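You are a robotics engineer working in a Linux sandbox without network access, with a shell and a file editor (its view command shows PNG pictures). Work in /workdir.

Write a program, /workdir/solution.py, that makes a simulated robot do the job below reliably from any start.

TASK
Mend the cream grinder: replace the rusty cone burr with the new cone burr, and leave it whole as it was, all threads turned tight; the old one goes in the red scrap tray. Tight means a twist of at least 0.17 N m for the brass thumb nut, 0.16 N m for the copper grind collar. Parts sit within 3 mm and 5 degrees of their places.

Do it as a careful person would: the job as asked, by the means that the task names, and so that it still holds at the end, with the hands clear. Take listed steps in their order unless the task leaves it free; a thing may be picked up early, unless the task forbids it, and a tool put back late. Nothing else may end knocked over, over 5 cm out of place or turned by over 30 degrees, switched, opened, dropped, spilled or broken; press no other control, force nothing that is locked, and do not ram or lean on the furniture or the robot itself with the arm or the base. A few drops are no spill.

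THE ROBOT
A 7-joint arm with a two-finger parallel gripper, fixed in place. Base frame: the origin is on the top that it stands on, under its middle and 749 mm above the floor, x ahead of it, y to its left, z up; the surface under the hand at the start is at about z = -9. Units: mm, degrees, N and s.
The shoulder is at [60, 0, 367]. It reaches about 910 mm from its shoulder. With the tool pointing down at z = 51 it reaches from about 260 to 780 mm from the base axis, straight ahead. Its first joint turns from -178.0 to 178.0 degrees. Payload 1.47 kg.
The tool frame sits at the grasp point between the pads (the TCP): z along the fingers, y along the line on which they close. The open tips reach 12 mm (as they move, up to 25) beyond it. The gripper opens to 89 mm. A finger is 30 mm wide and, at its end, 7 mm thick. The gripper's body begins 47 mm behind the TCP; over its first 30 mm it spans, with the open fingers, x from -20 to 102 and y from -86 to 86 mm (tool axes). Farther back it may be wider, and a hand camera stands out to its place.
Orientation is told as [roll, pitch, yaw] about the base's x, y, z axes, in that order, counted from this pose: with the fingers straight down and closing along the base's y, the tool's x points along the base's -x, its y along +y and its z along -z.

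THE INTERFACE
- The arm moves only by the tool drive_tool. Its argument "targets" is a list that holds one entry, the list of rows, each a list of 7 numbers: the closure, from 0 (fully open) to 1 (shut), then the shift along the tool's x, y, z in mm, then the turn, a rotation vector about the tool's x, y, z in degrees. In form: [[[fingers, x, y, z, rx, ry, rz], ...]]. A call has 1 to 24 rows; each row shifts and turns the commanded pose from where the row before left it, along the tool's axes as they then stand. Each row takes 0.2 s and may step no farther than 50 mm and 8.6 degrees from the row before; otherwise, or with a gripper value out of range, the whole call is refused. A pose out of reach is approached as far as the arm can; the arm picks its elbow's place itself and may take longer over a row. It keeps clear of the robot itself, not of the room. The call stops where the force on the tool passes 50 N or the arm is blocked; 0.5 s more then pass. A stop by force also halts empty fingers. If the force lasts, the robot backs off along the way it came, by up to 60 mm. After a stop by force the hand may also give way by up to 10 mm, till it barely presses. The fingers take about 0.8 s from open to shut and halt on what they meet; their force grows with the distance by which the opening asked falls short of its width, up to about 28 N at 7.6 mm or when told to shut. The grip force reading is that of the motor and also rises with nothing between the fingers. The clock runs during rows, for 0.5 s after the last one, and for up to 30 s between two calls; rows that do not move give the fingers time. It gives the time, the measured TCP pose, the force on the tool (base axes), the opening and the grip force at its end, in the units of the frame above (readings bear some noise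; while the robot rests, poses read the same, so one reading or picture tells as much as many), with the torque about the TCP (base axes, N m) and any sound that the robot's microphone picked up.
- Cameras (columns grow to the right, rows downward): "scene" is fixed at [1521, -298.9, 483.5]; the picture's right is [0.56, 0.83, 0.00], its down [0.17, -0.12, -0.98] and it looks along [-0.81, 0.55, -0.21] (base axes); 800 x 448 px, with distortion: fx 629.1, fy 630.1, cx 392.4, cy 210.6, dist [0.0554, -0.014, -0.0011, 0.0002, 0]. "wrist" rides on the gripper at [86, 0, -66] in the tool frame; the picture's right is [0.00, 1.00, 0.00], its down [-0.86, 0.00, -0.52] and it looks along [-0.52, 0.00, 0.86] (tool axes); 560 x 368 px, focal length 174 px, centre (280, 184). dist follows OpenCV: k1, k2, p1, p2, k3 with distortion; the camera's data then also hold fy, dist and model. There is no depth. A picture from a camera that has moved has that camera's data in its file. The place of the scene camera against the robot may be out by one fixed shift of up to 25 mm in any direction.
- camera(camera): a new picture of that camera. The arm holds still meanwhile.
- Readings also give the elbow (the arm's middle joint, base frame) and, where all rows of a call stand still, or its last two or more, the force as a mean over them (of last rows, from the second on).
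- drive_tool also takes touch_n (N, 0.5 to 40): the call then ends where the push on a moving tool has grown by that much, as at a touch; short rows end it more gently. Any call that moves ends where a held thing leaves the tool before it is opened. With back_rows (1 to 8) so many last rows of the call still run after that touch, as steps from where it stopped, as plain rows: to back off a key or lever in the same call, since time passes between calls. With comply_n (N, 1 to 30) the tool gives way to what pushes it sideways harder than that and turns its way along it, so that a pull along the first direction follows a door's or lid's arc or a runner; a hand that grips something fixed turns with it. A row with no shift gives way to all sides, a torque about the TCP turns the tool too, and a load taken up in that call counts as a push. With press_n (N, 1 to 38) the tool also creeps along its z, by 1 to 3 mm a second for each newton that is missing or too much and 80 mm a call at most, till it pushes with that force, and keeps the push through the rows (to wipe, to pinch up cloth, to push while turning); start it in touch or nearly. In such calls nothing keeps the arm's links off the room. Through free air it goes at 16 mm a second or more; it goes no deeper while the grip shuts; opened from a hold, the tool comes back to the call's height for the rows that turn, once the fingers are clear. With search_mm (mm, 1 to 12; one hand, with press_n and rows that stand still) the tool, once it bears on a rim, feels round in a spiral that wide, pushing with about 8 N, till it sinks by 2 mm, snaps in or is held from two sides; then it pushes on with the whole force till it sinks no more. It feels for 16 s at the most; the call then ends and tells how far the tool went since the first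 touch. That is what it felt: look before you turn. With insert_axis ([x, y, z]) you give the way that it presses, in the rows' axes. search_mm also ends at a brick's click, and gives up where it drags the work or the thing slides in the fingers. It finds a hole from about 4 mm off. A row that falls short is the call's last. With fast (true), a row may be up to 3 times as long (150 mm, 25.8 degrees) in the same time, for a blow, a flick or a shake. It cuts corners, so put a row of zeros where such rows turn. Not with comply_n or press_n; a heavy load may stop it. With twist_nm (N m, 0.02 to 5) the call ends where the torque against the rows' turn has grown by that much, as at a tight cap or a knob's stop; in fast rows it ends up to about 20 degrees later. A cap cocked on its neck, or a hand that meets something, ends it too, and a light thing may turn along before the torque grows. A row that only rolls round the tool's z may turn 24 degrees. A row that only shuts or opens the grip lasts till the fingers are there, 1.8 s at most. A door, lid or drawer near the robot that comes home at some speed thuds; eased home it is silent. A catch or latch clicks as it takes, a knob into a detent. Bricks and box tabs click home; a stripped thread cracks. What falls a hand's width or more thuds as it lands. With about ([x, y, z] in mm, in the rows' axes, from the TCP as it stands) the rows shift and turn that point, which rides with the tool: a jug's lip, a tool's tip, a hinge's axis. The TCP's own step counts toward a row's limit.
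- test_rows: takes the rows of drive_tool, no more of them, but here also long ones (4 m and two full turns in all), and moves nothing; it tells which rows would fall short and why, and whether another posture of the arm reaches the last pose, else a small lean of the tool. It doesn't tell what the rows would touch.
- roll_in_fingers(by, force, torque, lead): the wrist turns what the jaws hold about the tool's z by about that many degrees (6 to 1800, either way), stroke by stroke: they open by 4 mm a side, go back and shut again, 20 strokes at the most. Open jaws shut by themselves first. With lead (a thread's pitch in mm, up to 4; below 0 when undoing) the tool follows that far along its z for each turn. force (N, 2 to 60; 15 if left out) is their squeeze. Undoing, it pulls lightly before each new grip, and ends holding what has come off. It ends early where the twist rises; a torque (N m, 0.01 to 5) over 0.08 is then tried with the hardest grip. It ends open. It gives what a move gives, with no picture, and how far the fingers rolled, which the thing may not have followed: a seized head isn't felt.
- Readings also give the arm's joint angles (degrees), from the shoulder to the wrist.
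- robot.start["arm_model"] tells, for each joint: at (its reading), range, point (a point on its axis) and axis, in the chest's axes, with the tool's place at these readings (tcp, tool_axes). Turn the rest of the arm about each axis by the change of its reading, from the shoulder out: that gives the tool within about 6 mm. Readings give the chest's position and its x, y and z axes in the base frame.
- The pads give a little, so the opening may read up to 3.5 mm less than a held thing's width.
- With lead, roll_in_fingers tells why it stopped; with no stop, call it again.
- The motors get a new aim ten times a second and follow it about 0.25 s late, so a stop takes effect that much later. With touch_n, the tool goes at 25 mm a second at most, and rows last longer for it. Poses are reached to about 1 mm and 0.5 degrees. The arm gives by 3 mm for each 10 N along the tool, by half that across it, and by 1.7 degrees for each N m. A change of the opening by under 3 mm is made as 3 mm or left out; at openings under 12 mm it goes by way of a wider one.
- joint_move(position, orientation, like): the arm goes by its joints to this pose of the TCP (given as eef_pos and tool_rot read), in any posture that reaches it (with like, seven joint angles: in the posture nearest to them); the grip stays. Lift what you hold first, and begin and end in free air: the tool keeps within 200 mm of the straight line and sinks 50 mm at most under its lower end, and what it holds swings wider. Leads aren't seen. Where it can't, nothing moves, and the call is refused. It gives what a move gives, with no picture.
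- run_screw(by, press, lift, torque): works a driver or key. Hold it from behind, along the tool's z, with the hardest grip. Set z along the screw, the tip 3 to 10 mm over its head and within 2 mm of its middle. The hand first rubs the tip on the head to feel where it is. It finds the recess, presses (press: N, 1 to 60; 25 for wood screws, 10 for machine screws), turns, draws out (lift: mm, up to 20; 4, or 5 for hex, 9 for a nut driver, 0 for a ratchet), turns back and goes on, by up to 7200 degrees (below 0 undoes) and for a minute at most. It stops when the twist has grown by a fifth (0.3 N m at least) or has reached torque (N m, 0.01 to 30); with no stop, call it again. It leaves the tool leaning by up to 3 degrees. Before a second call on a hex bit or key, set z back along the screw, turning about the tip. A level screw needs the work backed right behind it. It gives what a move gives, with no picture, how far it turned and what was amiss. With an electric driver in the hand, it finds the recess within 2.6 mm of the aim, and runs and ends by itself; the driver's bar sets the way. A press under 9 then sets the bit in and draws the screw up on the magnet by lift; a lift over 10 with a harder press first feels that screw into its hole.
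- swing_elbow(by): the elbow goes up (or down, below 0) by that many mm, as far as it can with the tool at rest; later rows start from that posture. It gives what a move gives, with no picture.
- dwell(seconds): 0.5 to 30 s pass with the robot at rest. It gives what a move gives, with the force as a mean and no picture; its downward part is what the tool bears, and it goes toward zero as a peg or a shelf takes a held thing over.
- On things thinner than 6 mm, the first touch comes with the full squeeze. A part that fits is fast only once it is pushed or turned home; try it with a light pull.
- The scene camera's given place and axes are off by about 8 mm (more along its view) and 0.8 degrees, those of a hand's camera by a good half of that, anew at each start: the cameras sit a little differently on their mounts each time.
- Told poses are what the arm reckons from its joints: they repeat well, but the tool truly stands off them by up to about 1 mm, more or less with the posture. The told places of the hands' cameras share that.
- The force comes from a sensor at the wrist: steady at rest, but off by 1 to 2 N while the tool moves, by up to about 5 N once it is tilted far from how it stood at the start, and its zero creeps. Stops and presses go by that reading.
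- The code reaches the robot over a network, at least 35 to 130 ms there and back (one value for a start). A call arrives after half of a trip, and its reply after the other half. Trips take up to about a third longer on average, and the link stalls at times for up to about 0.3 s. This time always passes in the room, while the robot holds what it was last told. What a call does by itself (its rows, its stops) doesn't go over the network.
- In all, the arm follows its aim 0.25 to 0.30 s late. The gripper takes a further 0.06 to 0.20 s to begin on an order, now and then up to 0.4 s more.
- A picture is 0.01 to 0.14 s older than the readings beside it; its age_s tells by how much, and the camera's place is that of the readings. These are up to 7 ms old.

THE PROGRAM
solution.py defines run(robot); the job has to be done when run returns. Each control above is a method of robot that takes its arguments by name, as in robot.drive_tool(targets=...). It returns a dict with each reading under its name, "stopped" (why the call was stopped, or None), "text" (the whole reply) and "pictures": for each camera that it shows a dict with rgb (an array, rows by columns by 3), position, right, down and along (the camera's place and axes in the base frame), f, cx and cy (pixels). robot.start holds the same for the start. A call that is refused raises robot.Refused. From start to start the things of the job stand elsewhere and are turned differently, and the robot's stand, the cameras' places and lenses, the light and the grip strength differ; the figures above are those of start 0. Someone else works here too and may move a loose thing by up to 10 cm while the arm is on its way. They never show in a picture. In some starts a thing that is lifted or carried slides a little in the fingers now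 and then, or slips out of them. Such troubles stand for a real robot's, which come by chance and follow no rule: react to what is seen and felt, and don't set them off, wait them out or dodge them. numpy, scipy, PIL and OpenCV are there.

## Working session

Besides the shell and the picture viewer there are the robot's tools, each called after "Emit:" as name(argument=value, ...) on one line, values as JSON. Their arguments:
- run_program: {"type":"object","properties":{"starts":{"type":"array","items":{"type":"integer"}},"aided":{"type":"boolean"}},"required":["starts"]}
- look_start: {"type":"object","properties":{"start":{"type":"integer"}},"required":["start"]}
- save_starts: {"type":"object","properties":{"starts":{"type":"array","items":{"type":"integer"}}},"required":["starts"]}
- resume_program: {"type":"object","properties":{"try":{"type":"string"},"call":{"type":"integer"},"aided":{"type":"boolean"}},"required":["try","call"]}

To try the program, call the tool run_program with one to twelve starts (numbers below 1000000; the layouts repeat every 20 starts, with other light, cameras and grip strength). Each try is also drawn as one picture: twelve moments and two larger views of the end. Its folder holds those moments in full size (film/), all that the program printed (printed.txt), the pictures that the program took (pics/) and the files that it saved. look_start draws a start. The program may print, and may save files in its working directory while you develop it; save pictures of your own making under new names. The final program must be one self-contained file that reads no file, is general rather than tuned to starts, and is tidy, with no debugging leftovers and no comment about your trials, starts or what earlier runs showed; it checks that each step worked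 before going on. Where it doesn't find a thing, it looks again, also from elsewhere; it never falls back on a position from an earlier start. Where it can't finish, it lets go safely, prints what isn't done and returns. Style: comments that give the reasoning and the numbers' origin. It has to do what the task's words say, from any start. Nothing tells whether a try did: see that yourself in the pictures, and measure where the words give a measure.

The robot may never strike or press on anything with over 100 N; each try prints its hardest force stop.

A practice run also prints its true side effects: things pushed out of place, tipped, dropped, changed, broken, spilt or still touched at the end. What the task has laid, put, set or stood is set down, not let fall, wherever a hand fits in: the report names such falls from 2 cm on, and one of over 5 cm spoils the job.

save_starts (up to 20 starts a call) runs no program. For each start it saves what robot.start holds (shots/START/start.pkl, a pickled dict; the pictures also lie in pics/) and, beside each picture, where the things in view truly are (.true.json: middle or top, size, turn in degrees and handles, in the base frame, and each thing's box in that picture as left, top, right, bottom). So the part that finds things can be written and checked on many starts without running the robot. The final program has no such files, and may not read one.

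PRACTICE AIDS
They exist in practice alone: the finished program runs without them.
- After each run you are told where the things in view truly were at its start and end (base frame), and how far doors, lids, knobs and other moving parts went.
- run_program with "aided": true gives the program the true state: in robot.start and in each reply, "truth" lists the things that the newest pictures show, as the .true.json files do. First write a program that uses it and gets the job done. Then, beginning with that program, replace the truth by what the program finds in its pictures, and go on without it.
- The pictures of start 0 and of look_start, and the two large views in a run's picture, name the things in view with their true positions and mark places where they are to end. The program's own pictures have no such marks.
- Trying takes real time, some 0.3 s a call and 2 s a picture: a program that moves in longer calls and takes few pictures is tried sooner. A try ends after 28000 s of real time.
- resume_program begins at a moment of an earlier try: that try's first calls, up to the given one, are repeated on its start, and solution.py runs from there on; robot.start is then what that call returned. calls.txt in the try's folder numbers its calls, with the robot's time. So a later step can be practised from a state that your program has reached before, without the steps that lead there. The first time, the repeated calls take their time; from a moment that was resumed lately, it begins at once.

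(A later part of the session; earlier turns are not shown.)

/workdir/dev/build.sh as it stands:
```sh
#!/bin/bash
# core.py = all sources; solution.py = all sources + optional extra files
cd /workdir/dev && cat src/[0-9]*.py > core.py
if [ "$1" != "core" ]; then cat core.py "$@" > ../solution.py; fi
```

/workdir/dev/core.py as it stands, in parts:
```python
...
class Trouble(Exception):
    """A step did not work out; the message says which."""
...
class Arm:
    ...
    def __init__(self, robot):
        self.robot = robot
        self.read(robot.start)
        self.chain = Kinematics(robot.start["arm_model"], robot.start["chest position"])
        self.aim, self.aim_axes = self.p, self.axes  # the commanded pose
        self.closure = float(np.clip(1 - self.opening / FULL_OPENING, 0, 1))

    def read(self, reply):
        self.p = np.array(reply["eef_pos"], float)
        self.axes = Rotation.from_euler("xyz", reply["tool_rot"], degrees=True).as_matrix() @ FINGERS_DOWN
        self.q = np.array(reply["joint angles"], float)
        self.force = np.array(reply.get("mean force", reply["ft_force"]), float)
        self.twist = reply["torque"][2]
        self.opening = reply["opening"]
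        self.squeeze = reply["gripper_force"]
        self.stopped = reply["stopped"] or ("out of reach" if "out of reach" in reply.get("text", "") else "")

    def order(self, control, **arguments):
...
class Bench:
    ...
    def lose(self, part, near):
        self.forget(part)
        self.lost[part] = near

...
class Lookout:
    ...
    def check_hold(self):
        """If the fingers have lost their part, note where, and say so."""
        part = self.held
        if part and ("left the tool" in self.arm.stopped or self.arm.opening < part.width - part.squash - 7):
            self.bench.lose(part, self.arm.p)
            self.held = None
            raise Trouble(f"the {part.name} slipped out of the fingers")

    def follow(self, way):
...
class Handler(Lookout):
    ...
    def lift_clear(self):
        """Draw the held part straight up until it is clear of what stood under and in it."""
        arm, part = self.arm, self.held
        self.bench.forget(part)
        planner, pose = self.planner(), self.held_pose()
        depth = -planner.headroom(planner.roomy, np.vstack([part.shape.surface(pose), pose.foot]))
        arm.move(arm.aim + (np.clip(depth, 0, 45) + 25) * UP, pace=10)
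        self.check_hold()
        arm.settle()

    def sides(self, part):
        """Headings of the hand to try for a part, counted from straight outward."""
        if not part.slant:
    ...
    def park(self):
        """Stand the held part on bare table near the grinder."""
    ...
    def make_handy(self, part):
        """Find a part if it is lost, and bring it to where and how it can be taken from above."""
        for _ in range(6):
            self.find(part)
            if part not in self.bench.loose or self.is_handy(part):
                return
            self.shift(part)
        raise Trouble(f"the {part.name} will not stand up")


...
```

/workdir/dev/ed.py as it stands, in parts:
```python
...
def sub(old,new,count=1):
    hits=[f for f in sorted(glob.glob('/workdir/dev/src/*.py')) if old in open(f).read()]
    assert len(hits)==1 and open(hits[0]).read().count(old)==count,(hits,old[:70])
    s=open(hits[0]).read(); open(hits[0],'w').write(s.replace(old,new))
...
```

```bash
cd /workdir/dev; cat src/20_vision.py src/30_things.py
```

```text
# ---------------------------------------------------------------- pictures and round shapes

def sample(image, pixels, method=cv2.INTER_LINEAR):
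    """The image's values at any array of (column, row) places; zero outside it."""
    flat = pixels.reshape(-1, 2).astype(np.float32)
    padded = np.resize(flat, (len(flat) // 1024 + 1, 1024, 2))
    values = cv2.remap(image, padded, None, method).reshape(-1, *image.shape[2:])
    return values[:len(flat)].reshape(pixels.shape[:-1] + image.shape[2:])


class View:
    """A picture together with the place of its camera."""

    def __init__(self, picture, mount=np.zeros(6), arm=None):
        self.picture = picture
        self.rgb = np.asarray(picture["rgb"], np.float32)
        self.remount(mount)
        self.open = np.zeros(self.rgb.shape[:2], np.float32)  # 1 where the hand hides nothing
        self.open[2:-2, 2:-2] = 1
        if arm is not None:
            self.mask_hand(arm)
        smooth = cv2.GaussianBlur(self.rgb, (0, 0), 0.6)
        self.dx = cv2.Scharr(smooth, cv2.CV_32F, 1, 0) / 32
        self.dy = cv2.Scharr(smooth, cv2.CV_32F, 0, 1) / 32
        xx, yy, xy = (self.dx ** 2).sum(-1), (self.dy ** 2).sum(-1), (self.dx * self.dy).sum(-1)
        # Most of a picture is plain, so a low quantile of the slopes is its grain.
        self.grain = float(np.sqrt(np.quantile(xx + yy, 0.3))) + 0.4
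        # Edge directions as doubled angles, of length 1 wherever the edge is clear.
        # Contrast is left out on purpose: on shiny parts it changes with every view.
        # Only the crest of a slope counts, which leaves out soft shadows.
        slope = np.sqrt(xx + yy)
        crest = np.clip((slope / (cv2.GaussianBlur(slope, (0, 0), 2) + 0.01) - 0.95) / 0.35, 0, 1)
        self.directions = np.dstack([xx - yy, 2 * xy]) * (crest / (xx + yy + (3 * self.grain) ** 2))[..., None]

    def remount(self, mount):
        """Correct the told place by a shift and a turn in the camera's own axes."""
        told = np.column_stack([self.picture[key] for key in ("right", "down", "along")])
        self.eye = np.asarray(self.picture["position"], float) + told @ mount[:3]
        self.axes = told @ rot(mount[3:])

    def squashed(self, centre, direction, ratio):
        """The same picture, with a camera that shows round things squeezed to this ratio."""
        squeeze = np.eye(3) + (ratio - 1) * np.outer(direction, direction)
        view = copy.copy(self)
        view.eye, view.axes = centre + np.linalg.solve(squeeze, self.eye - centre), squeeze @ self.axes
        return view

    def mask(self, points):
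        """Leave out of account what lies behind the hull of these points."""
        points = points[(points - self.eye) @ self.axes[:, 2] > 10]
        if len(points):
            cv2.fillConvexPoly(self.open, cv2.convexHull(np.rint(self.project(points)).astype(np.int32)), 0)

    def drop_border(self, corners):
        """Forget the edges along a known border."""
        if ((corners - self.eye) @ self.axes[:, 2] > 10).all():
            cv2.polylines(self.directions, [np.rint(self.project(corners)).astype(np.int32)], True, (0, 0), 4)

    def drop_long_edges(self, length, near):
        """Forget straight edges longer than `length` mm (at the point `near`): no small part has them."""
        least = length * self.picture["f"] / np.linalg.norm(near - self.eye)
        lines = cv2.createLineSegmentDetector().detect(self.rgb[..., 0].astype(np.uint8))[0]
        for start, end in np.rint(() if lines is None else lines).astype(int).reshape(-1, 2, 2):
            if np.linalg.norm(end - start) > least:
                cv2.line(self.directions, start.tolist(), end.tolist(), (0, 0), 3)

    def mask_hand(self, arm):
        tip, half = tip_reach(arm.opening), arm.opening / 2
        for side in (-1, 1):
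            for front, back, inner, outer in ((0, 14, 0, 8), (11, 46, 0, 16), (44, 72, -1, 45)):
                box = lattice([-16, 16], side * (half + np.array([inner, outer])), [tip - front + 1, tip - back])
                self.mask(arm.p + box @ arm.axes.T)
        self.open[-45:] = 0  # the gripper's body

    def project(self, points):
        cam = self.picture
        local = (points - self.eye) @ self.axes
        depth = np.maximum(local[..., 2], 1e-3)
        x, y = np.clip(local[..., 0] / depth, -9, 9), np.clip(local[..., 1] / depth, -9, 9)
        if "dist" in cam:
            k1, k2, p1, p2, k3 = cam["dist"]
            r = np.minimum(x * x + y * y, 1.0)  # the polynomial folds back far outside the picture
            gain = 1 + k1 * r + k2 * r ** 2 + k3 * r ** 3
            x, y = (x * gain + 2 * p1 * x * y + p2 * (r + 2 * x * x),
                    y * gain + 2 * p2 * x * y + p1 * (r + 2 * y * y))
        return np.stack([cam["cx"] + cam["f"] * x, cam["cy"] + cam.get("fy", cam["f"]) * y], -1) - 0.5

    def sees(self, points):
        return sample(self.open, self.project(points)) > 0.99

    def colours(self, points):
        return sample(self.rgb, self.project(points))

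    def busyness(self, radius, near):
        """For each pixel, how full of edges a patch of that radius (mm, at the point `near`) is."""
        size = 0.6 * radius * self.picture["f"] / np.linalg.norm(near - self.eye)
        return cv2.GaussianBlur(np.linalg.norm(self.directions, axis=-1), (0, 0), size)

    def edge_places(self, points, tangents):
        """Pixels of edge points, and the normals of their edges in the picture."""
        pixels = self.project(points)
        along = unit(self.project(points + 0.1 * tangents) - pixels)
        return pixels, along[..., ::-1] * [1, -1]

    def follows(self, points, tangents):
        """For each edge point, how well the picture's edges run along it (-1 to 1)."""
        pixels, normals = self.edge_places(points, tangents)
        found, nx, ny = sample(self.directions * self.open[..., None], pixels), normals[..., 0], normals[..., 1]
        return found[..., 0] * (nx * nx - ny * ny) + found[..., 1] * 2 * nx * ny

    def nearest_edges(self, pixels, normals, reach):
        """Where an edge of the right direction lies along each normal, and its weight."""
        steps = np.arange(-reach - 1, reach + 1.01, 0.25)
        places = pixels[:, None] + normals[:, None] * steps[:, None]
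        dx, dy = sample(self.dx, places, cv2.INTER_CUBIC), sample(self.dy, places, cv2.INTER_CUBIC)
        nx, ny = normals[:, 0, None, None], normals[:, 1, None, None]
        across = np.linalg.norm(dx * nx + dy * ny, axis=-1)
        clear = np.maximum(across - 1.5 * np.linalg.norm(dy * nx - dx * ny, axis=-1), 0)
        peaks = (across == ndimage.maximum_filter1d(across, 5)) & (abs(steps) <= reach)
        merit = peaks * np.sqrt(clear) * np.exp(-(steps / reach) ** 2)
        index = np.arange(len(pixels)), merit.argmax(1)
        crest = np.maximum(across - 0.7 * across[index][:, None], 1e-6)
        crest *= abs(steps - steps[index[1], None]) <= 1
        offsets = (crest * steps).sum(1) / crest.sum(1)
        strength = (peaks * clear)[index] ** 2
        return pixels + normals * offsets[:, None], strength / (strength + (3 * self.grain) ** 2)


@dataclass
class Pose:
    """Where a round part is: the middle of its foot and the direction of its axis."""
    foot: np.ndarray
    axis: np.ndarray

    @classmethod
    def upright(cls, foot):
        return cls(np.asarray(foot, float), UP)

    @property
    def tilt(self):
        return angle_between(self.axis, UP)

    def at(self, height):
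        return self.foot + height * self.axis

    def frame(self):
        side = unit(np.cross(EY if abs(self.axis[1]) < 0.9 else EX, self.axis))
        return np.column_stack([side, np.cross(self.axis, side), self.axis])

    def seen_from(self, p, axes):
        return Pose((self.foot - p) @ axes, self.axis @ axes)

    def carried_by(self, p, axes):
        return Pose(p + axes @ self.foot, axes @ self.axis)


class Shape:
    """A solid of revolution: closed profiles of (radius, height), and the rims that show as edges."""

    CELL = 0.25

    def __init__(self, profiles, rims, fluted=False):
        self.fluted = fluted
        self.profiles = [np.array(profile, float) for profile in profiles]
        self.rims = np.array(rims, float)
        self.corners = np.vstack(self.profiles)
        self.radius, self.height = self.corners.max(0)
        self.solid = np.zeros((int(self.height / self.CELL) + 5, int(self.radius / self.CELL) + 3), np.uint8)
        for profile in self.profiles:
            cv2.fillPoly(self.solid, [np.rint(profile / self.CELL + [0, 2]).astype(np.int32)], 1)
        self.solid = cv2.erode(self.solid, np.ones((3, 3), np.uint8))

    def contains(self, points):
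        """Which of these points, given in the shape's own frame, lie inside its body."""
        rows = np.rint(points[..., 2] / self.CELL + 2).astype(int).clip(0, self.solid.shape[0] - 1)
        columns = np.rint(np.hypot(points[..., 0], points[..., 1]) / self.CELL).astype(int)
        return self.solid[rows, columns.clip(0, self.solid.shape[1] - 1)] > 0

    def hides(self, points, eye):
        rays = points[:, None] + unit(eye - points)[:, None] * np.arange(0.7, 70, 0.9)[:, None]
        return self.contains(rays).any(1)

    def outline(self, pose, eye, spacing=1.2, around=(), flutes=False):
        """Points and tangents of the edges that show from `eye`, past the (shape, pose) pairs `around`."""
        frame = pose.frame()
        local_eye = (eye - pose.foot) @ frame
        points, tangents = [], []
        for radius, height in self.rims:
            angles = np.linspace(0, 360, max(int(2 * np.pi * radius / spacing), 16), endpoint=False)
            points.append(radius * compass(angles) + height * UP)
            tangents.append(compass(angles + 90))
        for profile in self.profiles:
            # Profiles run up their outer side, and only that has a silhouette.
            for (r0, h0), (r1, h1) in zip(profile, profile[1:]):
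                slope = (r1 - r0) / max(h1 - h0, 1e-6)
                cosine = (r0 + slope * (local_eye[2] - h0)) / max(np.hypot(*local_eye[:2]), 1e-6)
                if h1 - h0 < 3 or abs(cosine) > 0.9:
                    continue
                rises = np.arange(spacing / 2, h1 - h0, spacing)[:, None]
                # Flutes show as streaks anywhere between the two silhouettes.
                for side in np.linspace(-1, 1, 7 if flutes else 2):
                    out = compass(bearing(local_eye) + side * np.degrees(np.arccos(cosine)))
                    points.append((r0 + slope * rises) * out + (h0 + rises) * UP)
                    tangents.append(np.tile(unit(slope * out + UP), (len(rises), 1)))
        points, tangents = np.vstack(points), np.vstack(tangents)
        # Points crowd where an edge runs toward the eye, so they are thinned out there.
        lengths = np.linalg.norm(np.cross(tangents, unit(points - local_eye)), axis=1)
        kept = np.diff(np.floor(np.cumsum(lengths)), prepend=-1) > 0
        points, tangents = points[kept], tangents[kept]
        shown = ~self.hides(points, local_eye)
        points, tangents = pose.foot + points @ frame.T, tangents @ frame.T
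        for shape, place in around:
            shown &= ~shape.hides((points - place.foot) @ place.frame(), (eye - place.foot) @ place.frame())
        return points[shown], tangents[shown]

    def surface(self, pose):
        """Points on the rims of the whole profile, which span the part's hull."""
        rings = self.corners[:, :1, None] * compass(np.arange(0, 360, 20)) + self.corners[:, 1:, None] * UP
        return pose.foot + rings.reshape(-1, 3) @ pose.frame().T

    def agreement(self, pose, views, shifts=np.zeros((1, 3)), blur=0.0, around=()):
        """How well the pictures' edges follow the outline (0 to 1), for each shift of the pose."""
        total, count = np.zeros(len(shifts)), np.zeros(len(shifts))
        expected = 0
        for view in views:
            points, tangents = self.outline(pose, view.eye, 1.2 + 1.5 * blur, around, self.fluted)
            nx, ny = view.edge_places(points, tangents)[1].T
            field = cv2.GaussianBlur(view.directions, (0, 0), blur) if blur else view.directions
            field = np.dstack([field * view.open[..., None], view.open])
            found = sample(field, view.project(points + shifts[:, None]))
            total += found[..., 0] @ (nx * nx - ny * ny) + found[..., 1] @ (2 * nx * ny)
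            count += found[..., 2].sum(1)
            expected += len(points)
        # Streaks cover only some of a fluted surface, so less is asked of it.
        return (1.5 if self.fluted else 1) * total / np.maximum(count, 0.6 * expected + 1)

    def matches(self, pose, view, reach, around=()):
        """Outline points paired with the edges found near them: (points, normals, pixels, weights)."""
        points, tangents = self.outline(pose, view.eye, around=around)
        seen = view.sees(points)
        if not seen.any():
            return points[seen], np.zeros((0, 2)), np.zeros((0, 2)), np.zeros(0)
        pixels, normals = view.edge_places(points[seen], tangents[seen])
        return (points[seen], normals, *view.nearest_edges(pixels, normals, reach))

    def refine(self, pose, views, shifts, turns=(), around=(), reaches=(2.5, 2, 1.5, 1.25)):
        """Fit the pose to the edges. It may change by about the given shift and turn vectors."""
        shifts, turns = np.reshape(shifts, (-1, 3)), np.reshape(turns, (-1, 3))
        start, middle = pose, pose.at(self.height / 2)

        def motion(amounts):
            turn = rot(amounts[len(shifts):] @ turns)
            return middle + amounts[:len(shifts)] @ shifts - turn @ middle, turn

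        amounts = np.zeros(len(shifts) + len(turns))
        for reach in reaches:
            shift, turn = motion(amounts)
            pairs = [self.matches(start.carried_by(shift, turn), view, reach, around) for view in views]
            pairs = [((points - shift) @ turn, *rest) for points, *rest in pairs]

            def errors(trial):
                shift, turn = motion(trial)
                return np.concatenate([trial] + [edge_errors(view, points @ turn.T + shift, *rest, reach)
                                                 for view, (points, *rest) in zip(views, pairs)])

            amounts = least_squares(errors, amounts, max_nfev=12).x
        return start.carried_by(*motion(amounts))


def stacked(pieces):
    """One shape made of (shape, rise) pieces on a common axis."""
    return Shape([profile + [0, rise] for shape, rise in pieces for profile in shape.profiles],
                 np.vstack([shape.rims + [0, rise] for shape, rise in pieces]))


def edge_errors(view, points, normals, pixels, weights, reach):
    """Distances of points from their edges, flattened so that wrong pairs count little."""
    scale = reach / 3.5
    gaps = ((view.project(points) - pixels) * normals).sum(1) / scale
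    return np.sign(gaps) * scale * np.sqrt(weights * np.log1p(gaps ** 2))
< truncated lines 281-455 >
    for view in views:
        points = at_height(view.eye, 0) + lattice(np.arange(-360, 361, 12), np.arange(-360, 361, 12), [0])
        rgb = view.colours(points[view.sees(points)])
        found.append(rgb[(rgb.min(1) > 0.62 * rgb.max(1)) & (rgb.max(1) > 90) & (rgb[:, 0] > 0.97 * rgb[:, 1])])
    return np.median(np.vstack(found), 0)


def colour_share(part, pose, views, grey):
    """How much of what should be the part shows its colour."""
    rims = part.shape.surface(pose)
    points = rims + 0.25 * (pose.at(part.shape.height / 2) - rims)
    rgb = np.vstack([view.colours(points)[view.sees(points)] for view in views])
    return float(part.colour.fits(rgb, grey).mean()) if len(rgb) else 0.0


def promising(part, views, spots, near):
    """Those spots at which every view that shows them has enough edges for the part to be there."""
    middles = spots + part.shape.height / 2 * UP
    seen = np.array([view.sees(middles) for view in views])
    busy = np.array([sample(view.busyness(part.shape.radius, near), view.project(middles)) for view in views])
    return spots[seen.any(0) & ((busy > 0.05) | ~seen).all(0)]


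def search_part(part, views, grey, spots, tilts=(0,), around=()):
    """Poses in which the part may rest on one of `spots`, best first, as (score, pose)."""
    shape, guesses = part.shape, []
    radii, rises = shape.corners[:, 0], shape.corners[:, 1] - shape.height / 2
    tiles = np.unique(np.floor(spots / [50, 50, 25]), axis=0, return_inverse=True)[1].ravel()
    for tile in np.unique(tiles):  # within a tile the outline is much the same
        members = spots[tiles == tile]
        centre = members.mean(0)
        for tilt in np.radians(tilts):
            lift = (radii * np.sin(tilt) - rises * np.cos(tilt)).max()
            for yaw in np.linspace(0, 360, int(20 * np.sin(tilt)) + 1, endpoint=False):
                axis = np.sin(tilt) * compass(yaw) + np.cos(tilt) * UP
                pose = Pose(centre + lift * UP - shape.height / 2 * axis, axis)
                scores = shape.agreement(pose, views, members - centre, 1.0, around)
                pose = Pose(pose.foot + members[scores.argmax()] - centre, axis)
                guesses.append((scores.max() * min(1, 0.3 + colour_share(part, pose, views, grey)), pose))
    chosen, found = [], []
    for _, pose in sorted(guesses, key=lambda guess: -guess[0]):
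        if len(chosen) < 12 and sum(level_distance(pose.foot, other.foot) < 30 for other in chosen) < 4:
            chosen.append(pose)
    for pose in chosen:
        pose = shape.refine(pose, views, np.diag([3, 3, 1.5]), 5 * pose.frame().T[:2], around, (3, 2, 1.5))
        score = shape.agreement(pose, views, around=around)[0]
        found.append((score * min(1, 0.4 + colour_share(part, pose, views, grey)), pose))
    return sorted(found, key=lambda result: -result[0])


def place_panel(views, maps, panel, spots, margin, half_turn=False):
    """Where a rectangle is that `maps` mark inside its border but not outside: (score, origin, yaw)."""
    ticks = np.linspace(-0.85, 0.85, 6)
    border = np.vstack([lattice(ticks, [-1, 1]), lattice([-1, 1], ticks)])
    fields = [np.dstack([marks * view.open, view.open]) for view, marks in zip(views, maps)]

    def marked(origins, yaw, outset):
        points = panel[0] + border @ (panel[1:] + outset * unit(panel[1:]))
        points = origins[:, None] + points @ rot(UP * yaw).T
        total = sum(sample(field, view.project(points)) for view, field in zip(views, fields)).sum(1)
        return total[:, 0] / np.maximum(total[:, 1], 0.7 * len(border))

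    yaws, turn = np.arange(0, 180 if half_turn else 360, 10.0), 10.0
    for _ in range(4):
        scores = np.array([marked(spots, yaw, -margin) - marked(spots, yaw, margin) for yaw in yaws])
        rows, columns = np.nonzero(scores > scores.max() - 0.01)
        middle = len(rows) // 2
        score, origin, yaw = scores.max(), spots[columns[middle]], yaws[rows[middle]]
        steps = np.linspace(-1, 1, 7)
        if len(spots) > 1:
            spots = origin + margin * lattice(steps, steps, [0])
        yaws, turn, margin = yaw + turn * steps, turn / 2, max(margin / 2, 4)
    return score, origin, yaw


class Bench:
    """What is where: the table, the things on it, the grinder and its parts."""

    CELL = 6.0

    def __init__(self, views, axis):
        self.z = axis[2]  # of the table's top
        self.grey = table_colour(views)
        self.axis = axis  # where the grinder's axis meets the table
        self.yaw = self.grinder_yaw(views)
        self.fitted = dict.fromkeys((RUSTY, *COVERING), 0.0)  # part: how far it stands over its seat
        self.loose = {}   # part: pose, for those that lie about
        self.lost = {}    # part: where it last was, for those that have to be looked for
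        self.spent = []   # places at which setting a part down has failed
        self.panels = {}  # name: (origin, yaw), for tray, card and leaflet
        ticks = np.arange(-700, 701, self.CELL)
        self.cells = (axis + lattice(ticks, ticks, [0])).reshape(len(ticks), len(ticks), 3)
        self.views = []
        self.take_in(views)

    def grinder_yaw(self, views):
        not_table = [1 - TABLE_GREY.fits(view.rgb, self.grey) for view in views]
        return place_panel(views, not_table, rectangle(BASE_SIZE, 8, (0, -BASE_AHEAD)), self.axis[None], 10)[2]

    def refine_yaw(self, view):
        """The straight edges of the top plate give the grinder's turn to half a degree."""
        yaws = self.yaw + np.arange(-25, 25, 0.25)
        outward = compass(yaws[:, None] + np.arange(0, 360, 90))[:, None, :, None]
        along = np.cross(UP, outward)
        edges = outward * np.arange(41, 52, 0.3)[:, None, None, None] + along * np.linspace(-40, 40, 27)[:, None]
        scores = view.follows(self.axis + PLATE_TOP * UP + edges, along).mean(-1).max(1).mean(1)
        if scores.max() > 0.5:
            self.yaw = yaws[scores.argmax()]

    def find_panel(self, name, views):
        """Note where the tray, the card or the leaflet is. False if these views do not show it."""
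        colour, panel, margin, least = PANELS[name]
        maps = [ndimage.grey_closing(colour.fits(view.rgb, self.grey), 7) for view in views]  # fills in print
        stride = int(margin / self.CELL)
        spots = self.cells[::stride, ::stride].reshape(-1, 3)
        spots = spots[sum(sample(marks, view.project(spots)) for view, marks in zip(views, maps)) > 0.5]
        if len(spots) < 2:
            return False
        score, origin, yaw = place_panel(views, maps, panel, spots, margin, name != "leaflet")
        if score > least:
            self.panels[name] = origin, yaw
        return score > least

    def take_in(self, views):
        """Map the bare table, and look for the panels that are still missing."""
        self.views += views
        bare = sum(view.sees(self.cells) * TABLE_GREY.fits(view.colours(self.cells), self.grey)
                   for view in self.views)
        patches = ndimage.label(ndimage.binary_opening(bare > 0))[0]
        self.bare = patches == np.bincount(patches[patches > 0]).argmax()
        outline = cv2.convexHull(np.argwhere(self.bare)[:, ::-1].astype(np.int32))
        self.table_top = cv2.fillConvexPoly(np.zeros(self.bare.shape, np.uint8), outline, 1) > 0
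        for name in PANELS:
            if name not in self.panels:
                self.find_panel(name, self.views)

    def leaflet_points(self):
        origin, yaw = self.panels["leaflet"]
        points = LEAFLET_PANEL[0] + lattice(*[np.linspace(-1, 1, 15)] * 2) @ LEAFLET_PANEL[1:]
        return origin + points @ rot(UP * yaw).T

    def lookup(self, grid, x, y):
        first = self.cells[0, 0]
        return sample(grid.astype(np.float32), np.stack([y - first[1], x - first[0]], -1) / self.CELL)

    def seat(self, part):
        return Pose.upright(self.axis + part.seat * UP)

    def may_be_fitted(self, part):
        """Whether all that belongs under a part is on the grinder, or is lost along with it."""
        return sum(RANK[other] < RANK[part] for other in (*self.fitted, *self.lost)) == RANK[part] >= len(self.fitted)

    def lose(self, part, near):
        self.forget(part)
        self.lost[part] = near

    def forget(self, part):
        for record in (self.fitted, self.loose, self.lost):
            record.pop(part, None)

    def note(self, part, pose):
        """Record where a part has been seen, which may be back on the grinder."""
        self.forget(part)
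        rise = part.shape.surface(pose)[:, 2].max() - self.seat(part).at(part.shape.height)[2]
        if level_distance(pose.foot, self.axis) < 3 and pose.tilt < 5 and -3 < rise < part.thread + 3:
            self.fitted[part] = float(np.clip(rise, 0, part.thread))
            for other in [other for other in self.lost if other in PILE.pieces and RANK[other] < RANK[part]]:
                self.note(other, self.seat(other))  # nothing else could be holding it up
        else:
            self.loose[part] = pose

    def stack(self):
        """The neck and the parts that are now on it, as one shape standing on the top plate."""
        pieces = [(part.shape, part.seat + rise - PLATE_TOP) for part, rise in self.fitted.items()]
        return stacked([(NECK, 0), *pieces]), Pose.upright(self.axis + PLATE_TOP * UP)

    def stack_top(self):
        return self.z + PLATE_TOP + self.stack()[0].height

    def body_points(self):
        return self.axis + lattice([-45, 45], [-45, 45], [25, PLATE_TOP]) @ rot(UP * self.yaw).T

    def base_corners(self, height):
        signs = np.array([(1, 1, 1), (1, 1, -1), (1, -1, -1), (1, -1, 1)])
        return self.axis + signs @ rectangle(BASE_SIZE, height, (0, -BASE_AHEAD)) @ rot(UP * self.yaw).T

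    def known_heights(self, without=None):
        """A height map of the things whose shape and place are known."""
        heights, z = HeightMap(self.z), self.z
        heights.add_box((0, 40), 0, (280, 340), 105)  # the robot's own plate,
        heights.add_post(SHOULDER, 70, 430)           # its column
        heights.add_post((-100, 170), 45, 2000)       # and its mast
        heights.add_box(self.axis - BASE_AHEAD * compass(self.yaw + 90), self.yaw, BASE_SIZE, z + 14)
        heights.add_box(self.axis - 30 * compass(self.yaw + 90), self.yaw, (36, 90), z + 125)  # the spout
        heights.add_box(self.axis, self.yaw, (98, 98), z + PLATE_TOP)
        heights.add_post(self.axis, NECK.radius, z + NECK_TOP)
        heights.add_post(self.axis, 3, z + PLATE_TOP + NECK.height)
        for part, rise in self.fitted.items():
            if part is not without:
                radius = part.shape.radius if part is LID else part.width / 2
                heights.add_post(self.axis, radius, z + part.seat + rise + part.shape.height)
        if "tray" in self.panels:
            u, v = heights.local(*self.panels["tray"])
            outside = np.maximum(abs(u) - TRAY_SIZE[0] / 2, abs(v) - TRAY_SIZE[1] / 2)
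            heights.add(outside < 3, z + np.where(outside > -10, TRAY_RIM, TRAY_FLOOR))
        if "card" in self.panels:
            heights.add_box(*self.panels["card"], CARD_SIZE, z + CARD_TOP)
            heights.add_post(self.panels["card"][0], 5, z + 2 * CARD_TOP)  # its peg
        if "leaflet" in self.panels:
            u, v = heights.local(*self.panels["leaflet"])
            heights.add((abs(u) < 212) & (abs(v - 97) < 99), z + np.minimum(267, 10 + 1.7 * v))
        for part, pose in self.loose.items():
            if part is not without:
                points, middle = part.shape.surface(pose), pose.at(part.shape.height / 2)
                heights.add_post(middle, level_distance(points, middle).max(), points[:, 2].max())
        return heights

    def clutter(self, heights):
        """The cells of a height map where something unknown, such as cloth, covers the table."""
        known = ndimage.binary_dilation(heights.top > self.z + 1, iterations=4)
        covered = (self.lookup(self.table_top & ~self.bare, heights.x, heights.y) > 0.5) & ~known
        return cv2.morphologyEx(covered.astype(np.uint8), cv2.MORPH_OPEN, np.ones((15, 15), np.uint8)) > 0

    def heights(self, without=None):
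        """A height map of all that the arm has to keep clear of, with safe guesses for the unknown."""
        heights = self.known_heights(without)
        clutter = ndimage.binary_dilation(self.clutter(heights), iterations=3)
        if without in self.loose:  # round a part that lies there, the fingers feel their way
            clutter &= np.hypot(*heights.local(self.loose[without].foot, 0)) > without.shape.radius + 55
        heights.add(clutter, self.z + 70)
        off_table = self.lookup(self.table_top, heights.x, heights.y) < 0.5
        beyond = cv2.distanceTransform(off_table.astype(np.uint8), cv2.DIST_L2, 5) * heights.CELL
        heights.add(beyond > 45, self.z + 200)   # a counter may stand beside the table,
        heights.add(beyond > 170, self.z + 900)  # and anything at all on that
        for part, near in self.lost.items():
            if level_distance(near, self.axis) < 120:  # it may be perched on the grinder
                heights.add_post(self.axis, 55, max(self.stack_top(), self.z + part.seat) + part.shape.height + 20)
        return heights

    def supports(self, near, radius):
        """Spots about a point on which a part may rest, and those from which it may lean on a step."""
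        heights = self.known_heights()
        steps = np.arange(-radius, radius + 0.1, 3.0)
        spots = at_height(near, 0) + lattice(steps, steps, [0])
        spots = spots[self.lookup(self.table_top, *spots.T[:2]) > 0.5]
        highest, lowest, step = (heights.lookup(grid, spots)[:, None] for grid in (
            heights.widened(4), ndimage.minimum_filter(heights.top, 7), heights.widened(28)))
        on_cloth = spots[heights.lookup(self.clutter(heights), spots)]
        leaning = (spots + lowest * UP)[(step - lowest > 4).ravel()]
        cushioned = [on_cloth + (self.z + depth) * UP for depth in (12, 24)]
        return np.vstack([spots + highest * UP, leaning, *cushioned]), leaning

    def free_spots(self, room, elbow_room, near, without=None):
        """Bare places in easy reach, `room` from anything and `elbow_room` from what is tall, nearest first."""
        heights = self.heights(without)
        tops = heights.lookup(heights.top, self.cells) - self.z
        good = ndimage.distance_transform_edt(self.bare & (tops < 1)) * self.CELL > room
        good &= ndimage.distance_transform_edt(tops < 80) * self.CELL > elbow_room
        good &= abs(level_distance(self.cells, SHOULDER) - 470) < 150
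        for spot in self.spent:
            good &= level_distance(self.cells, spot) > 60
        spots, spaced = self.cells[good], []
        while len(spots):
            spaced.append(spots[level_distance(spots, near).argmin()])
            spots = spots[level_distance(spots, spaced[-1]) > 50]
        return spaced
```

```bash
cd /workdir/dev; sed -n 278,315p src/20_vision.py; sed -n 1,142p src/30_things.py; cat trace.py; cat ed.py
```

```text
    scale = reach / 3.5
    gaps = ((view.project(points) - pixels) * normals).sum(1) / scale
    return np.sign(gaps) * scale * np.sqrt(weights * np.log1p(gaps ** 2))


def calibrate(shape, pose, height_error, views):
    """How the hand camera sits on its mount, from views of one upright part from all sides.

    Each view on its own puts the part a little elsewhere; the right mount makes them agree.
    """
    found = []
    for view in views:
        across = np.arange(-26, 26.1, 1.3)
        towards = [view.axes[:, 0], view.axes[:, 1], unit(pose.foot - view.eye)]
        shifts = lattice(across, across, np.arange(-20, 21, 4)) @ towards
        shift = shifts[shape.agreement(pose, [view], shifts, blur=1.0).argmax()]
        found.append(Pose.upright(pose.foot + shift))
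    guess = np.r_[np.zeros(6), pose.foot]
    spread = np.array([4, 4, 6, 0.5, 0.5, 0.5, 99, 99, height_error])  # mount as the robot's notes give it
    best = guess
    for reaches in ((2.5, 1.5), (1.5,), (1.25,)):
        found = [shape.refine(each, [view], 2 * np.eye(3), reaches=reaches) for view, each in zip(views, found)]
        pairs = [shape.matches(each, view, 1.25) for view, each in zip(views, found)]

        def errors(trial):
            parts = [3 * (trial - guess) / spread]
            for view, each, (points, *rest) in zip(views, found, pairs):
                view.remount(trial[:6])
                parts.append(edge_errors(view, points - each.foot + trial[6:], *rest, 6))
            return np.concatenate(parts)

        best = least_squares(errors, best).x
        for view in views:
            view.remount(best[:6])
        found = [Pose.upright(best[6:])] * len(views)
    return best[:6], found[0]


# ---------------------------------------------------------------- the parts and the table

@dataclass
class Colour:
    """Ranges of hue, saturation and brightness, taken against the grey of the table.

    Dividing by the table's colour removes the camera's cast and the light's strength.
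    """
    hue: tuple = (-180, 180)
    saturation: tuple = (0, 1)
    brightness: tuple = (0, 99)

    def fits(self, rgb, grey):
        hsv = cv2.cvtColor((rgb / grey).astype(np.float32).reshape(-1, 1, 3), cv2.COLOR_RGB2HSV)
        hsv[..., 0] = wrap(hsv[..., 0])
        low, high = np.transpose([self.hue, self.saturation, self.brightness])
        return ((hsv >= low) & (hsv <= high)).all(-1).reshape(rgb.shape[:-1]).astype(np.float32)


TABLE_GREY = Colour(saturation=(0, 0.16), brightness=(0.55, 1.4))  # from shadow to sheen
DARK = Colour(saturation=(0, 0.6), brightness=(0, 0.68))


@dataclass(eq=False)
class Part:
    name: str
    shape: Shape
    colour: Colour
    seat: float   # height of its foot over the table when it is in the grinder
    width: float  # where the fingers take it
    tips: float   # height of the fingertips over its foot when they do
    steady: float = 30.0      # a tilt from which it safely drops back onto its foot
    lying: tuple = (90, 180)  # tilts at which it comes to rest if it falls over
    perches: tuple = ()       # heights at which it may ride on parts that have come down with it
    squash: float = 0.0       # how far it is squeezed, if it is too soft for the full grip
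    pitch: float = 0.0        # of its thread, if it has one,
    thread: float = 0.0       # the length of that thread,
    tight: float = 0.0        # and the twist that the task asks for
    pieces: tuple = ()        # the loose parts that it is piled up from, if any
    slant: float = 0.0        # how far from the vertical the fingers come at it

    @property
    def gape(self):
        """The opening with which the fingers pass over it."""
        return min(self.width + 24, FULL_OPENING)

    def grip(self, pose, heading):
        """The tool's pose, as (p, axes), when the fingers hold the part standing upright at `pose`."""
        axes = hand(heading) @ rot(EY * self.slant)
        # Of slanted pads only the upper corners pass the axis; the rest stays off the parts above and below.
        tips = pose.foot + self.tips * UP - 4 * at_height(axes[:, 2], 0)
        return tips - tip_reach(self.width - 2) * axes[:, 2], axes

    @cached_property
    def holds(self):
        """Ways for it to sit between the pads, as (cost, slant, pose in the tool's frame, width)."""
        shape, found = self.shape, []
        widest = shape.corners[shape.corners[:, 0] > shape.radius - 0.1, 1].mean()
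        usual = (self.tips + shape.height) / 2 + 1
        for extra, height, width in ((0, usual, self.width), (40, widest, 2 * shape.radius)):
            tip = tip_reach(width)
            pad = lattice(np.linspace(-15, 15, 11), [width / 2 + 1.5], tip - np.arange(0, 40, 3))
            for slant in range(-180, 180, 5):
                axis = rot(EY * slant) @ -UP
                for off_middle, depth in ((0, 12), (0, 6), (5, 6), (-5, 6), (9.5, 5.5), (-9.5, 5.5)):
                    pose = Pose([off_middle, 0, tip - depth] - height * axis, axis)
                    if not shape.contains((pad - pose.foot) @ pose.frame()).any():  # nothing wider is in the way
                        found.append((extra + abs(off_middle) - depth, slant, pose, width))
        return found


BURR_FORM = ([[(4.2, 0), (15, 0), (15, 3), (10, 19), (10, 30), (4.2, 30)]],
             [(15, 0), (10.2, 30), (4.3, 30), (4.2, 0)])
LID = Part("bellows lid",
           Shape([[(0, 0), (21, 0), (21, 6.6), (29, 6.6), (29, 13), (27.1, 16), (9, 16), (9, 27), (7.5, 29), (0, 29)]],
                 [(21, 0), (29, 6.6), (29, 13), (27.1, 16), (9, 27)]),
           Colour((20, 115), (0.07, 0.55), (0.8, 9)), seat=240, width=18, tips=18, steady=55,
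           lying=(90, 144), perches=(35, 72))
BELLOWS = Part("bellows",
               Shape([[(21.8, 0), (25.3, 0), (25.3, 8), (29, 8), (29, 42), (21.8, 42)]],
                     [(21.8, 0), (25.3, 0), (29, 8), (29, 42), (21.8, 42)]),
               DARK, seat=205, width=58, tips=21, perches=(37,), squash=5)
HOPPER = Part("dosing hopper",
              Shape([[(14.5, 0), (18, 0), (18, 9), (21, 9), (29, 20), (29, 45), (25.6, 45), (25.6, 23), (14.5, 10)]],
                    [(14.5, 0), (18, 0), (28.7, 20), (29, 45), (25.6, 45), (25.6, 23), (14.5, 10)]),
              Colour(saturation=(0, 0.4)), seat=168, width=58, tips=22, steady=20, lying=(52, 71, 90, 180))
COLLAR = Part("copper grind collar",
              Shape([[(26, 0), (29.3, 0), (29.3, 33), (28.7, 34), (20.4, 34), (19, 32), (19, 23), (26, 23)]],
                    [(26, 0), (29.3, 0), (28.7, 34), (20.4, 34), (19.1, 31.7)]),
              Colour((5, 42), (0.42, 1)), seat=143, width=59, tips=12, steady=40, pitch=2, thread=6, tight=0.16)
RING = Part("ring burr",
            Shape([[(17, 0), (21.5, 0), (21.5, 22), (13.5, 22), (13.5, 14)]],
                  [(17, 0), (21.5, 0), (21.5, 22), (13.5, 22)]),
            DARK, seat=144, width=43, tips=11.5, steady=40)
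NUT = Part("brass thumb nut",
           Shape([[(3.3, 0), (11.7, 0), (11.7, 12.4), (3.3, 12.9)]],
                 [(3.3, 0), (11.7, 0.3), (11.6, 12.4), (3.3, 12.9)]),
           Colour((30, 75), (0.25, 1)), seat=172, width=23.5, tips=2, steady=40, lying=(90,),
           pitch=1, thread=6.2, tight=0.17)
RUSTY = Part("rusty cone burr", Shape(*BURR_FORM), Colour((5, 42), (0.42, 1), (0, 1.1)),
             seat=142, width=20, tips=19, lying=(100, 180))
NEW = Part("new cone burr", Shape(*BURR_FORM, fluted=True), Colour(brightness=(0.45, 99)),
           seat=142, width=20, tips=19, lying=(100, 180))
# The soft bellows is best left alone, so it rides on the hopper together with its lid. The pile is
# too tall to be reached over; at a slant of 50 degrees the lid stays 5 mm clear of the hand's body.
PILE = Part("hopper with its bellows and lid",
            stacked([(piece.shape, piece.seat - HOPPER.seat) for piece in (HOPPER, BELLOWS, LID)]), Colour(),
            seat=168, width=58, tips=18, lying=(), pieces=(HOPPER, BELLOWS, LID), slant=50)
COVERING = (NUT, RING, COLLAR, PILE)  # what goes on after the cone burr, in order
RANK = {RUSTY: 0, NEW: 0, NUT: 1, RING: 2, COLLAR: 3, PILE: 4, HOPPER: 4, BELLOWS: 5, LID: 6}

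# What stays on the grinder's top plate: the threaded neck, and the shaft on its hub.
NECK = Shape([[(16.8, 0), (26, 0), (26, 9.4), (25.6, 10), (23, 10), (23, 2), (16.8, 2)],
              [(0, 0), (4, 0), (4, 29), (3, 30), (3, 40), (0, 40)]],
             [(12.1, 0), (16.8, 2), (23, 10), (25.6, 10), (3, 39.6)])
PLATE_TOP, NECK_TOP = 142.0, 152.0  # of the grinder's body and of its neck, over the table
TAB_TOP = 7.0  # of the ring burr's tabs, over its foot
TRAY_SIZE, TRAY_RIM, TRAY_FLOOR = (140, 110), 25.0, 4.0
CARD_SIZE, CARD_TOP = (100, 80), 12.0
BASE_SIZE, BASE_AHEAD = (116, 162), 19.0  # the grinder's base, whose middle is ahead of the axis
RED = Colour((-15, 15), (0.55, 1), (0.5, 9))


def rectangle(size, height, middle=(0, 0)):
    """A level panel: its middle and its two half sides."""
    return np.array([(*middle, height), (size[0] / 2, 0, 0), (0, size[1] / 2, 0)], float)


# The leaflet is a sheet, 420 mm wide and 265 mm high, that leans back from its lower edge.
LEAFLET_PANEL = np.array([(0, 76, 136), (210, 0, 0), (0, 76, 129)], float)

# Colour, panel, first step of the search, and the least score that counts as found.
PANELS = {"tray": (RED, rectangle(TRAY_SIZE, TRAY_RIM), 12, 0.55),
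          "card": (Colour((24, 48), (0.35, 0.72), (0.8, 9)), rectangle(CARD_SIZE, CARD_TOP), 12, 0.55),
          "leaflet": (Colour(saturation=(0, 0.33), brightness=(1.25, 9)), LEAFLET_PANEL, 24, 0.4)}


def table_colour(views):
    """The table's grey: the bulk of the nearly colourless things under a high camera."""
    found = []
    for view in views:
        points = at_height(view.eye, 0) + lattice(np.arange(-360, 361, 12), np.arange(-360, 361, 12), [0])


# ======== development harness (not part of the final program) ========
import pickle as _pk, time as _time, inspect as _insp, functools as _ft, traceback as _tb
_L = open('log.txt', 'w'); _S = dict(depth=0, n=0, calls=0, truth={}, job=None)
def _f(x):
    if isinstance(x, Part): return x.name.split()[-1] if x not in (NEW, RUSTY, RING, PILE) else 'pile' if x is PILE else x.name.split()[0]
    if isinstance(x, Pose): return f'P({_f(x.foot)} t{x.tilt:.1f}@{bearing(x.axis):.0f})'
    if isinstance(x, View): return f"V{x.picture.get('n', 0)}"
    if isinstance(x, Shape): return 'S'
    if isinstance(x, np.ndarray):
        if x.shape == (3, 3): h, l = heading_and_lean(x); return f'H({h:.1f} l{l[0]:.1f},{l[1]:.1f})'
        return '[' + ' '.join(f'{v:.1f}' for v in x) + ']' if x.ndim == 1 and len(x) < 9 else f'A{x.shape}'
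    if isinstance(x, (float, np.floating)): return f'{x:.2f}'
    if isinstance(x, (list, tuple)): return '(' + ', '.join(_f(v) for v in x[:4]) + (f' ..{len(x)}' if len(x) > 4 else '') + ')'
    if callable(x): return getattr(x, '__name__', 'fn')
    return str(x)
def log(*a): print(' ' * _S['depth'] + ' '.join(_f(x) for x in a), file=_L, flush=True)
def _wrap(cls, name, quiet):
    fn = getattr(cls, name)
    @_ft.wraps(fn)
    def w(self, *a, **k):
        if isinstance(self, Lookout): _S['job'] = self
        if not quiet: log('>' + name, *a)
        _S['depth'] += 1; t = _time.process_time()
        try: r = fn(self, *a, **k)
        except Exception as e:
            _S['depth'] -= 1
            if not getattr(e, 'logged', 0): log('!!' + name, repr(e)); e.logged = 1
            raise
        _S['depth'] -= 1; t = _time.process_time() - t
        if name in ('sight_held', 'shut_on'): log('=' + name, self.in_hand, r, self.last_held if r is not None else self.arm.squeeze)
        elif name == 'sight_grinder': log('=' + name, r, self.bench.axis, self.bench.yaw)
        elif name == 'sits_right': log('=sits_right', r, *self.last_seat)
        elif name == 'survey': log('=survey', self.mount, self.bench.axis, self.bench.yaw, *[(k, *v) for k, v in self.bench.panels.items()])
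        elif quiet: log('=' + name, *a[:quiet - 1], '->', r, f'{t:.0f}s' if t > 2 else '')
        return r
    setattr(cls, name, w)
for _c in (Lookout, Handler, Mender):
    for _n, _v in list(vars(_c).items()):
        if _insp.isfunction(_v) and _n not in ('__init__', 'look', 'hull', 'planner', 'check_hold', 'travel', 'grip_point', 'placings', 'grasps', 'slot_heading', 'heading_for', 'held_pose', 'shifts', 'plan_shift', 'is_handy', 'take_fitted', 'look_at', 'look_round', 'persist', 'mend', 'hover', 'take', 'lower', 'let_go', 'lift_clear', 'allow_for_slide', 'follow', 'sides', 'grips', 'sides_for', 'peer_under'):
            _wrap(_c, _n, {'fit_upright': 1, 'resting_places': 2, 'spot_lid': 1, 'tab_bearing': 1, 'plan_shift': 1, 'sight_held': 1, 'sight_grinder': 1, 'shut_on': 1, 'comes_away': 1, 'sits_right': 2, 'in_tray': 1}.get(_n, 0))
_wrap(Bench, 'find_panel', 2)
class _Proxy:
    def __init__(s, r): s.r = r; s.start = r.start; s.Refused = r.Refused; s.note(r.start); _pk.dump(r.start, open('start.pkl', 'wb'))
    def note(s, o):
        for t in o.get('truth', []):
            if 'centre' in t: _S['truth'][t['name']] = t
    def __getattr__(s, name):
        def call(**k):
            o = getattr(s.r, name)(**k); s.note(o); _S['calls'] += 1; j = _S['job']
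            if name == 'camera':
                P = o['pictures'][k['camera']]; _S['n'] += 1; P['n'] = _S['n']
                tag = [f.function for f in _insp.stack()[1:] if f.function not in ('w', 'look', 'call', 'look_at', 'look_round', 'peer_under', '<listcomp>', '<genexpr>')][0]
                b = j.bench
                _pk.dump(dict(P, p=j.arm.p, R=j.arm.axes, opening=j.arm.opening, truth=dict(_S['truth']), mount=j.mount, held=j.held and j.held.name, in_hand=j.held and (j.in_hand.foot, j.in_hand.axis),
                              bench=b and dict(axis=b.axis, yaw=b.yaw, grey=b.grey, fitted={x.name: v for x, v in b.fitted.items()}, lost={x.name: v for x, v in b.lost.items()}, loose={x.name: (v.foot, v.axis) for x, v in b.loose.items()}, panels=dict(b.panels))), open(f"p{_S['n']:03d}_{tag}.pkl", 'wb'))
                log(f"#{_S['calls']} pic {_S['n']} {tag}")
            elif name == 'test_rows':
                if o['text'].startswith('would') or _S['calls'] < 25: log(f"#{_S['calls']} test", o['text'][:120])
            elif 'eef_pos' in o:
                R = Rotation.from_euler('xyz', o['tool_rot'], degrees=True).as_matrix() @ FINGERS_DOWN; rows = np.array(k.get('targets', [[[0] * 7]])[0], float)
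                st = (o['stopped'] or '').replace('stopped in ', '').split(';')[0].replace('the force on the tool changed by as much as was asked', 'touch').replace('the torque grew by the amount asked', 'twist')
                extra = [l for l in o['text'].split('\n') if any(w in l for w in ('sound', 'hear', 'click', 'crack', 'thud', 'first touch', 'short'))]
                t = j and j.held and _S['truth'].get((j.held.pieces or [j.held])[0].name)
                log(f"#{_S['calls']} t{o['clock']:.0f} {len(rows)}r d{_f(rows[:, 1:4].sum(0))} rz{rows[:, 6].sum():.0f}", *[f'{a}={_f(v)}' for a, v in k.items() if a not in ('targets', 'like', 'position', 'orientation')], '|', np.array(o['eef_pos']), R,
                    'F', np.array(o.get('mean force', o['ft_force'])), f"T{o['torque'][2]:.2f} o{o['opening']:.1f}", st, *extra, f"true{t['centre']} tilt{t['tilt']}" if t else '', f"yaw{t['yaw']:.0f}" if t and j.held.pitch else '', 'q' + str([int(v) for v in o['joint angles']]) if abs(o['joint angles'][2]) > 50 or j and j.held is PILE and len(rows) > 8 and not k.get('touch_n') or 'short' in st else '')
            return o
        return call
_run = run
def run(robot):
    try: _run(_Proxy(robot))
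    except Exception: log(_tb.format_exc()); raise
import glob
def sub(old,new,count=1):
    hits=[f for f in sorted(glob.glob('/workdir/dev/src/*.py')) if old in open(f).read()]
    assert len(hits)==1 and open(hits[0]).read().count(old)==count,(hits,old[:70])
    s=open(hits[0]).read(); open(hits[0],'w').write(s.replace(old,new))
def span(a,b,new):
    """Replace from the text a up to (not including) the text b (None: end of file)."""
    hits=[f for f in sorted(glob.glob('/workdir/dev/src/*.py')) if a in open(f).read()]
    assert len(hits)==1 and open(hits[0]).read().count(a)==1,(hits,a)
    s=open(hits[0]).read(); i=s.index(a); j=s.index(b,i+1) if b else len(s)
    open(hits[0],'w').write(s[:i]+new+s[j:])
```

```bash
cd /workdir; ls runs/044_start50; grep -n 'thud' runs/044_start50/log.txt | cut -c1-400 | head; grep -l 'thud' runs/04[03]*/log.txt | wc -l; grep -h -o 'heard[^|]\{0,60\}' runs/04*/log.txt | sort | uniq -c | sort -rn | head -20
```

```text
calls.txt
film
film.png
log.txt
p001_turn_overhead.pkl
p002_turn_overhead.pkl
p003_turn_overhead.pkl
p004_survey.pkl
p005_survey.pkl
p006_survey.pkl
p007_survey.pkl
p008_over_grinder.pkl
p009_park.pkl
p010_take_loose.pkl
p011_offer.pkl
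p012_fit.pkl
p013_over_grinder.pkl
p014_park.pkl
p015_take_loose.pkl
p016_offer.pkl
p017_fit.pkl
p018_over_grinder.pkl
p019_park.pkl
p020_take_loose.pkl
p021_offer.pkl
p022_fit.pkl
p023_over_grinder.pkl
p024_park.pkl
p025_take_loose.pkl
p026_offer.pkl
p027_fit.pkl
p028_over_grinder.pkl
p029_park.pkl
p030_take_loose.pkl
p031_find.pkl
p032_find.pkl
p033_find.pkl
p034__mend.pkl
p035__mend.pkl
pics
printed.txt
solution.py
start.pkl
265:  #158 t274 20r d[-236.7 -48.7 -17.4] rz11 | [474.9 51.4 68.2] H(93.8 l50.0,3.1) F [1.9 -0.6 -0.5] T0.16 o57.2  heard: thud true[455.0, 99.0, 22.0] tilt71  q[-23, 36, 10, 124, 54, 54, -154]
2
      1 heard: thud, thud, thud true[528.0, 137.0, 38.0] tilt53  
      1 heard: thud, thud true[184.0, 86.0, 14.0] tilt0  
      1 heard: thud true[717.0, 63.0, 22.0] tilt71  
      1 heard: thud true[6.0, 506.0, 24.0] tilt87  
      1 heard: thud true[526.0, 319.0, 11.0] tilt0 yaw-156 
      1 heard: thud true[524.0, 139.0, 39.0] tilt50  
      1 heard: thud true[466.0, 367.0, 26.0] tilt88  
      1 heard: thud true[455.0, 99.0, 22.0] tilt71  q[-23, 36, 10, 124, 5
      1 heard: thud true[443.0, -111.0, 35.0] tilt69  q[-54, 6, 8, 137, 4
      1 heard: thud true[320.0, 420.0, 19.0] tilt37  
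      1 heard: thud true[298.0, 336.0, 16.0] tilt0  
      1 heard: thud true[182.0, 106.0, 19.0] tilt45  
      1 heard: thud true[-20.0, 517.0, 24.0] tilt88  
      1 heard: thud   
```

```bash
cd /workdir/dev; cp -r src src_v5; python3 - <<'E'
from ed import *
sub('''        self.robot = robot
        self.read(robot.start)
''','''        self.robot = robot
        self.thud = False  # whether something has been heard to fall
        self.read(robot.start)
''')
sub('''        self.stopped = reply["stopped"] or ("out of reach" if "out of reach" in reply.get("text", "") else "")
''','''        text = reply.get("text", "")
        self.stopped = reply["stopped"] or ("out of reach" if "out of reach" in text else "")
        self.thud |= "thud" in text
''')
sub('''        part = self.held
        if part and ("left the tool" in self.arm.stopped or self.arm.opening < part.width - part.squash - 7):
            self.bench.lose(part, self.arm.p)
            self.held = None
            raise Trouble(f"the {part.name} slipped out of the fingers")
''','''        arm, part = self.arm, self.held
        thud, arm.thud = arm.thud, False
        if part and ("left the tool" in arm.stopped or arm.opening < part.width - part.squash - 7):
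            self.bench.lose(part, arm.p)
            self.held = None
            raise Trouble(f"the {part.name} slipped out of the fingers")
        if part and part.pieces and thud:  # the pieces are of one width, so any of them may be what is left
            self.bench.lose(part, arm.p)
            raise Trouble(f"the {part.name} has come apart")
''')
sub('''        """Find a part if it is lost, and bring it to where and how it can be taken from above."""
''','''        """Find a part if it is lost, and bring it to where and how it can be taken from above."""
        if self.held is part and part in self.bench.lost:  # the fingers hold only a piece of it
            self.park()
            del self.bench.loose[part]
''')
E
./build.sh trace.py
```

```text
(no output)
```

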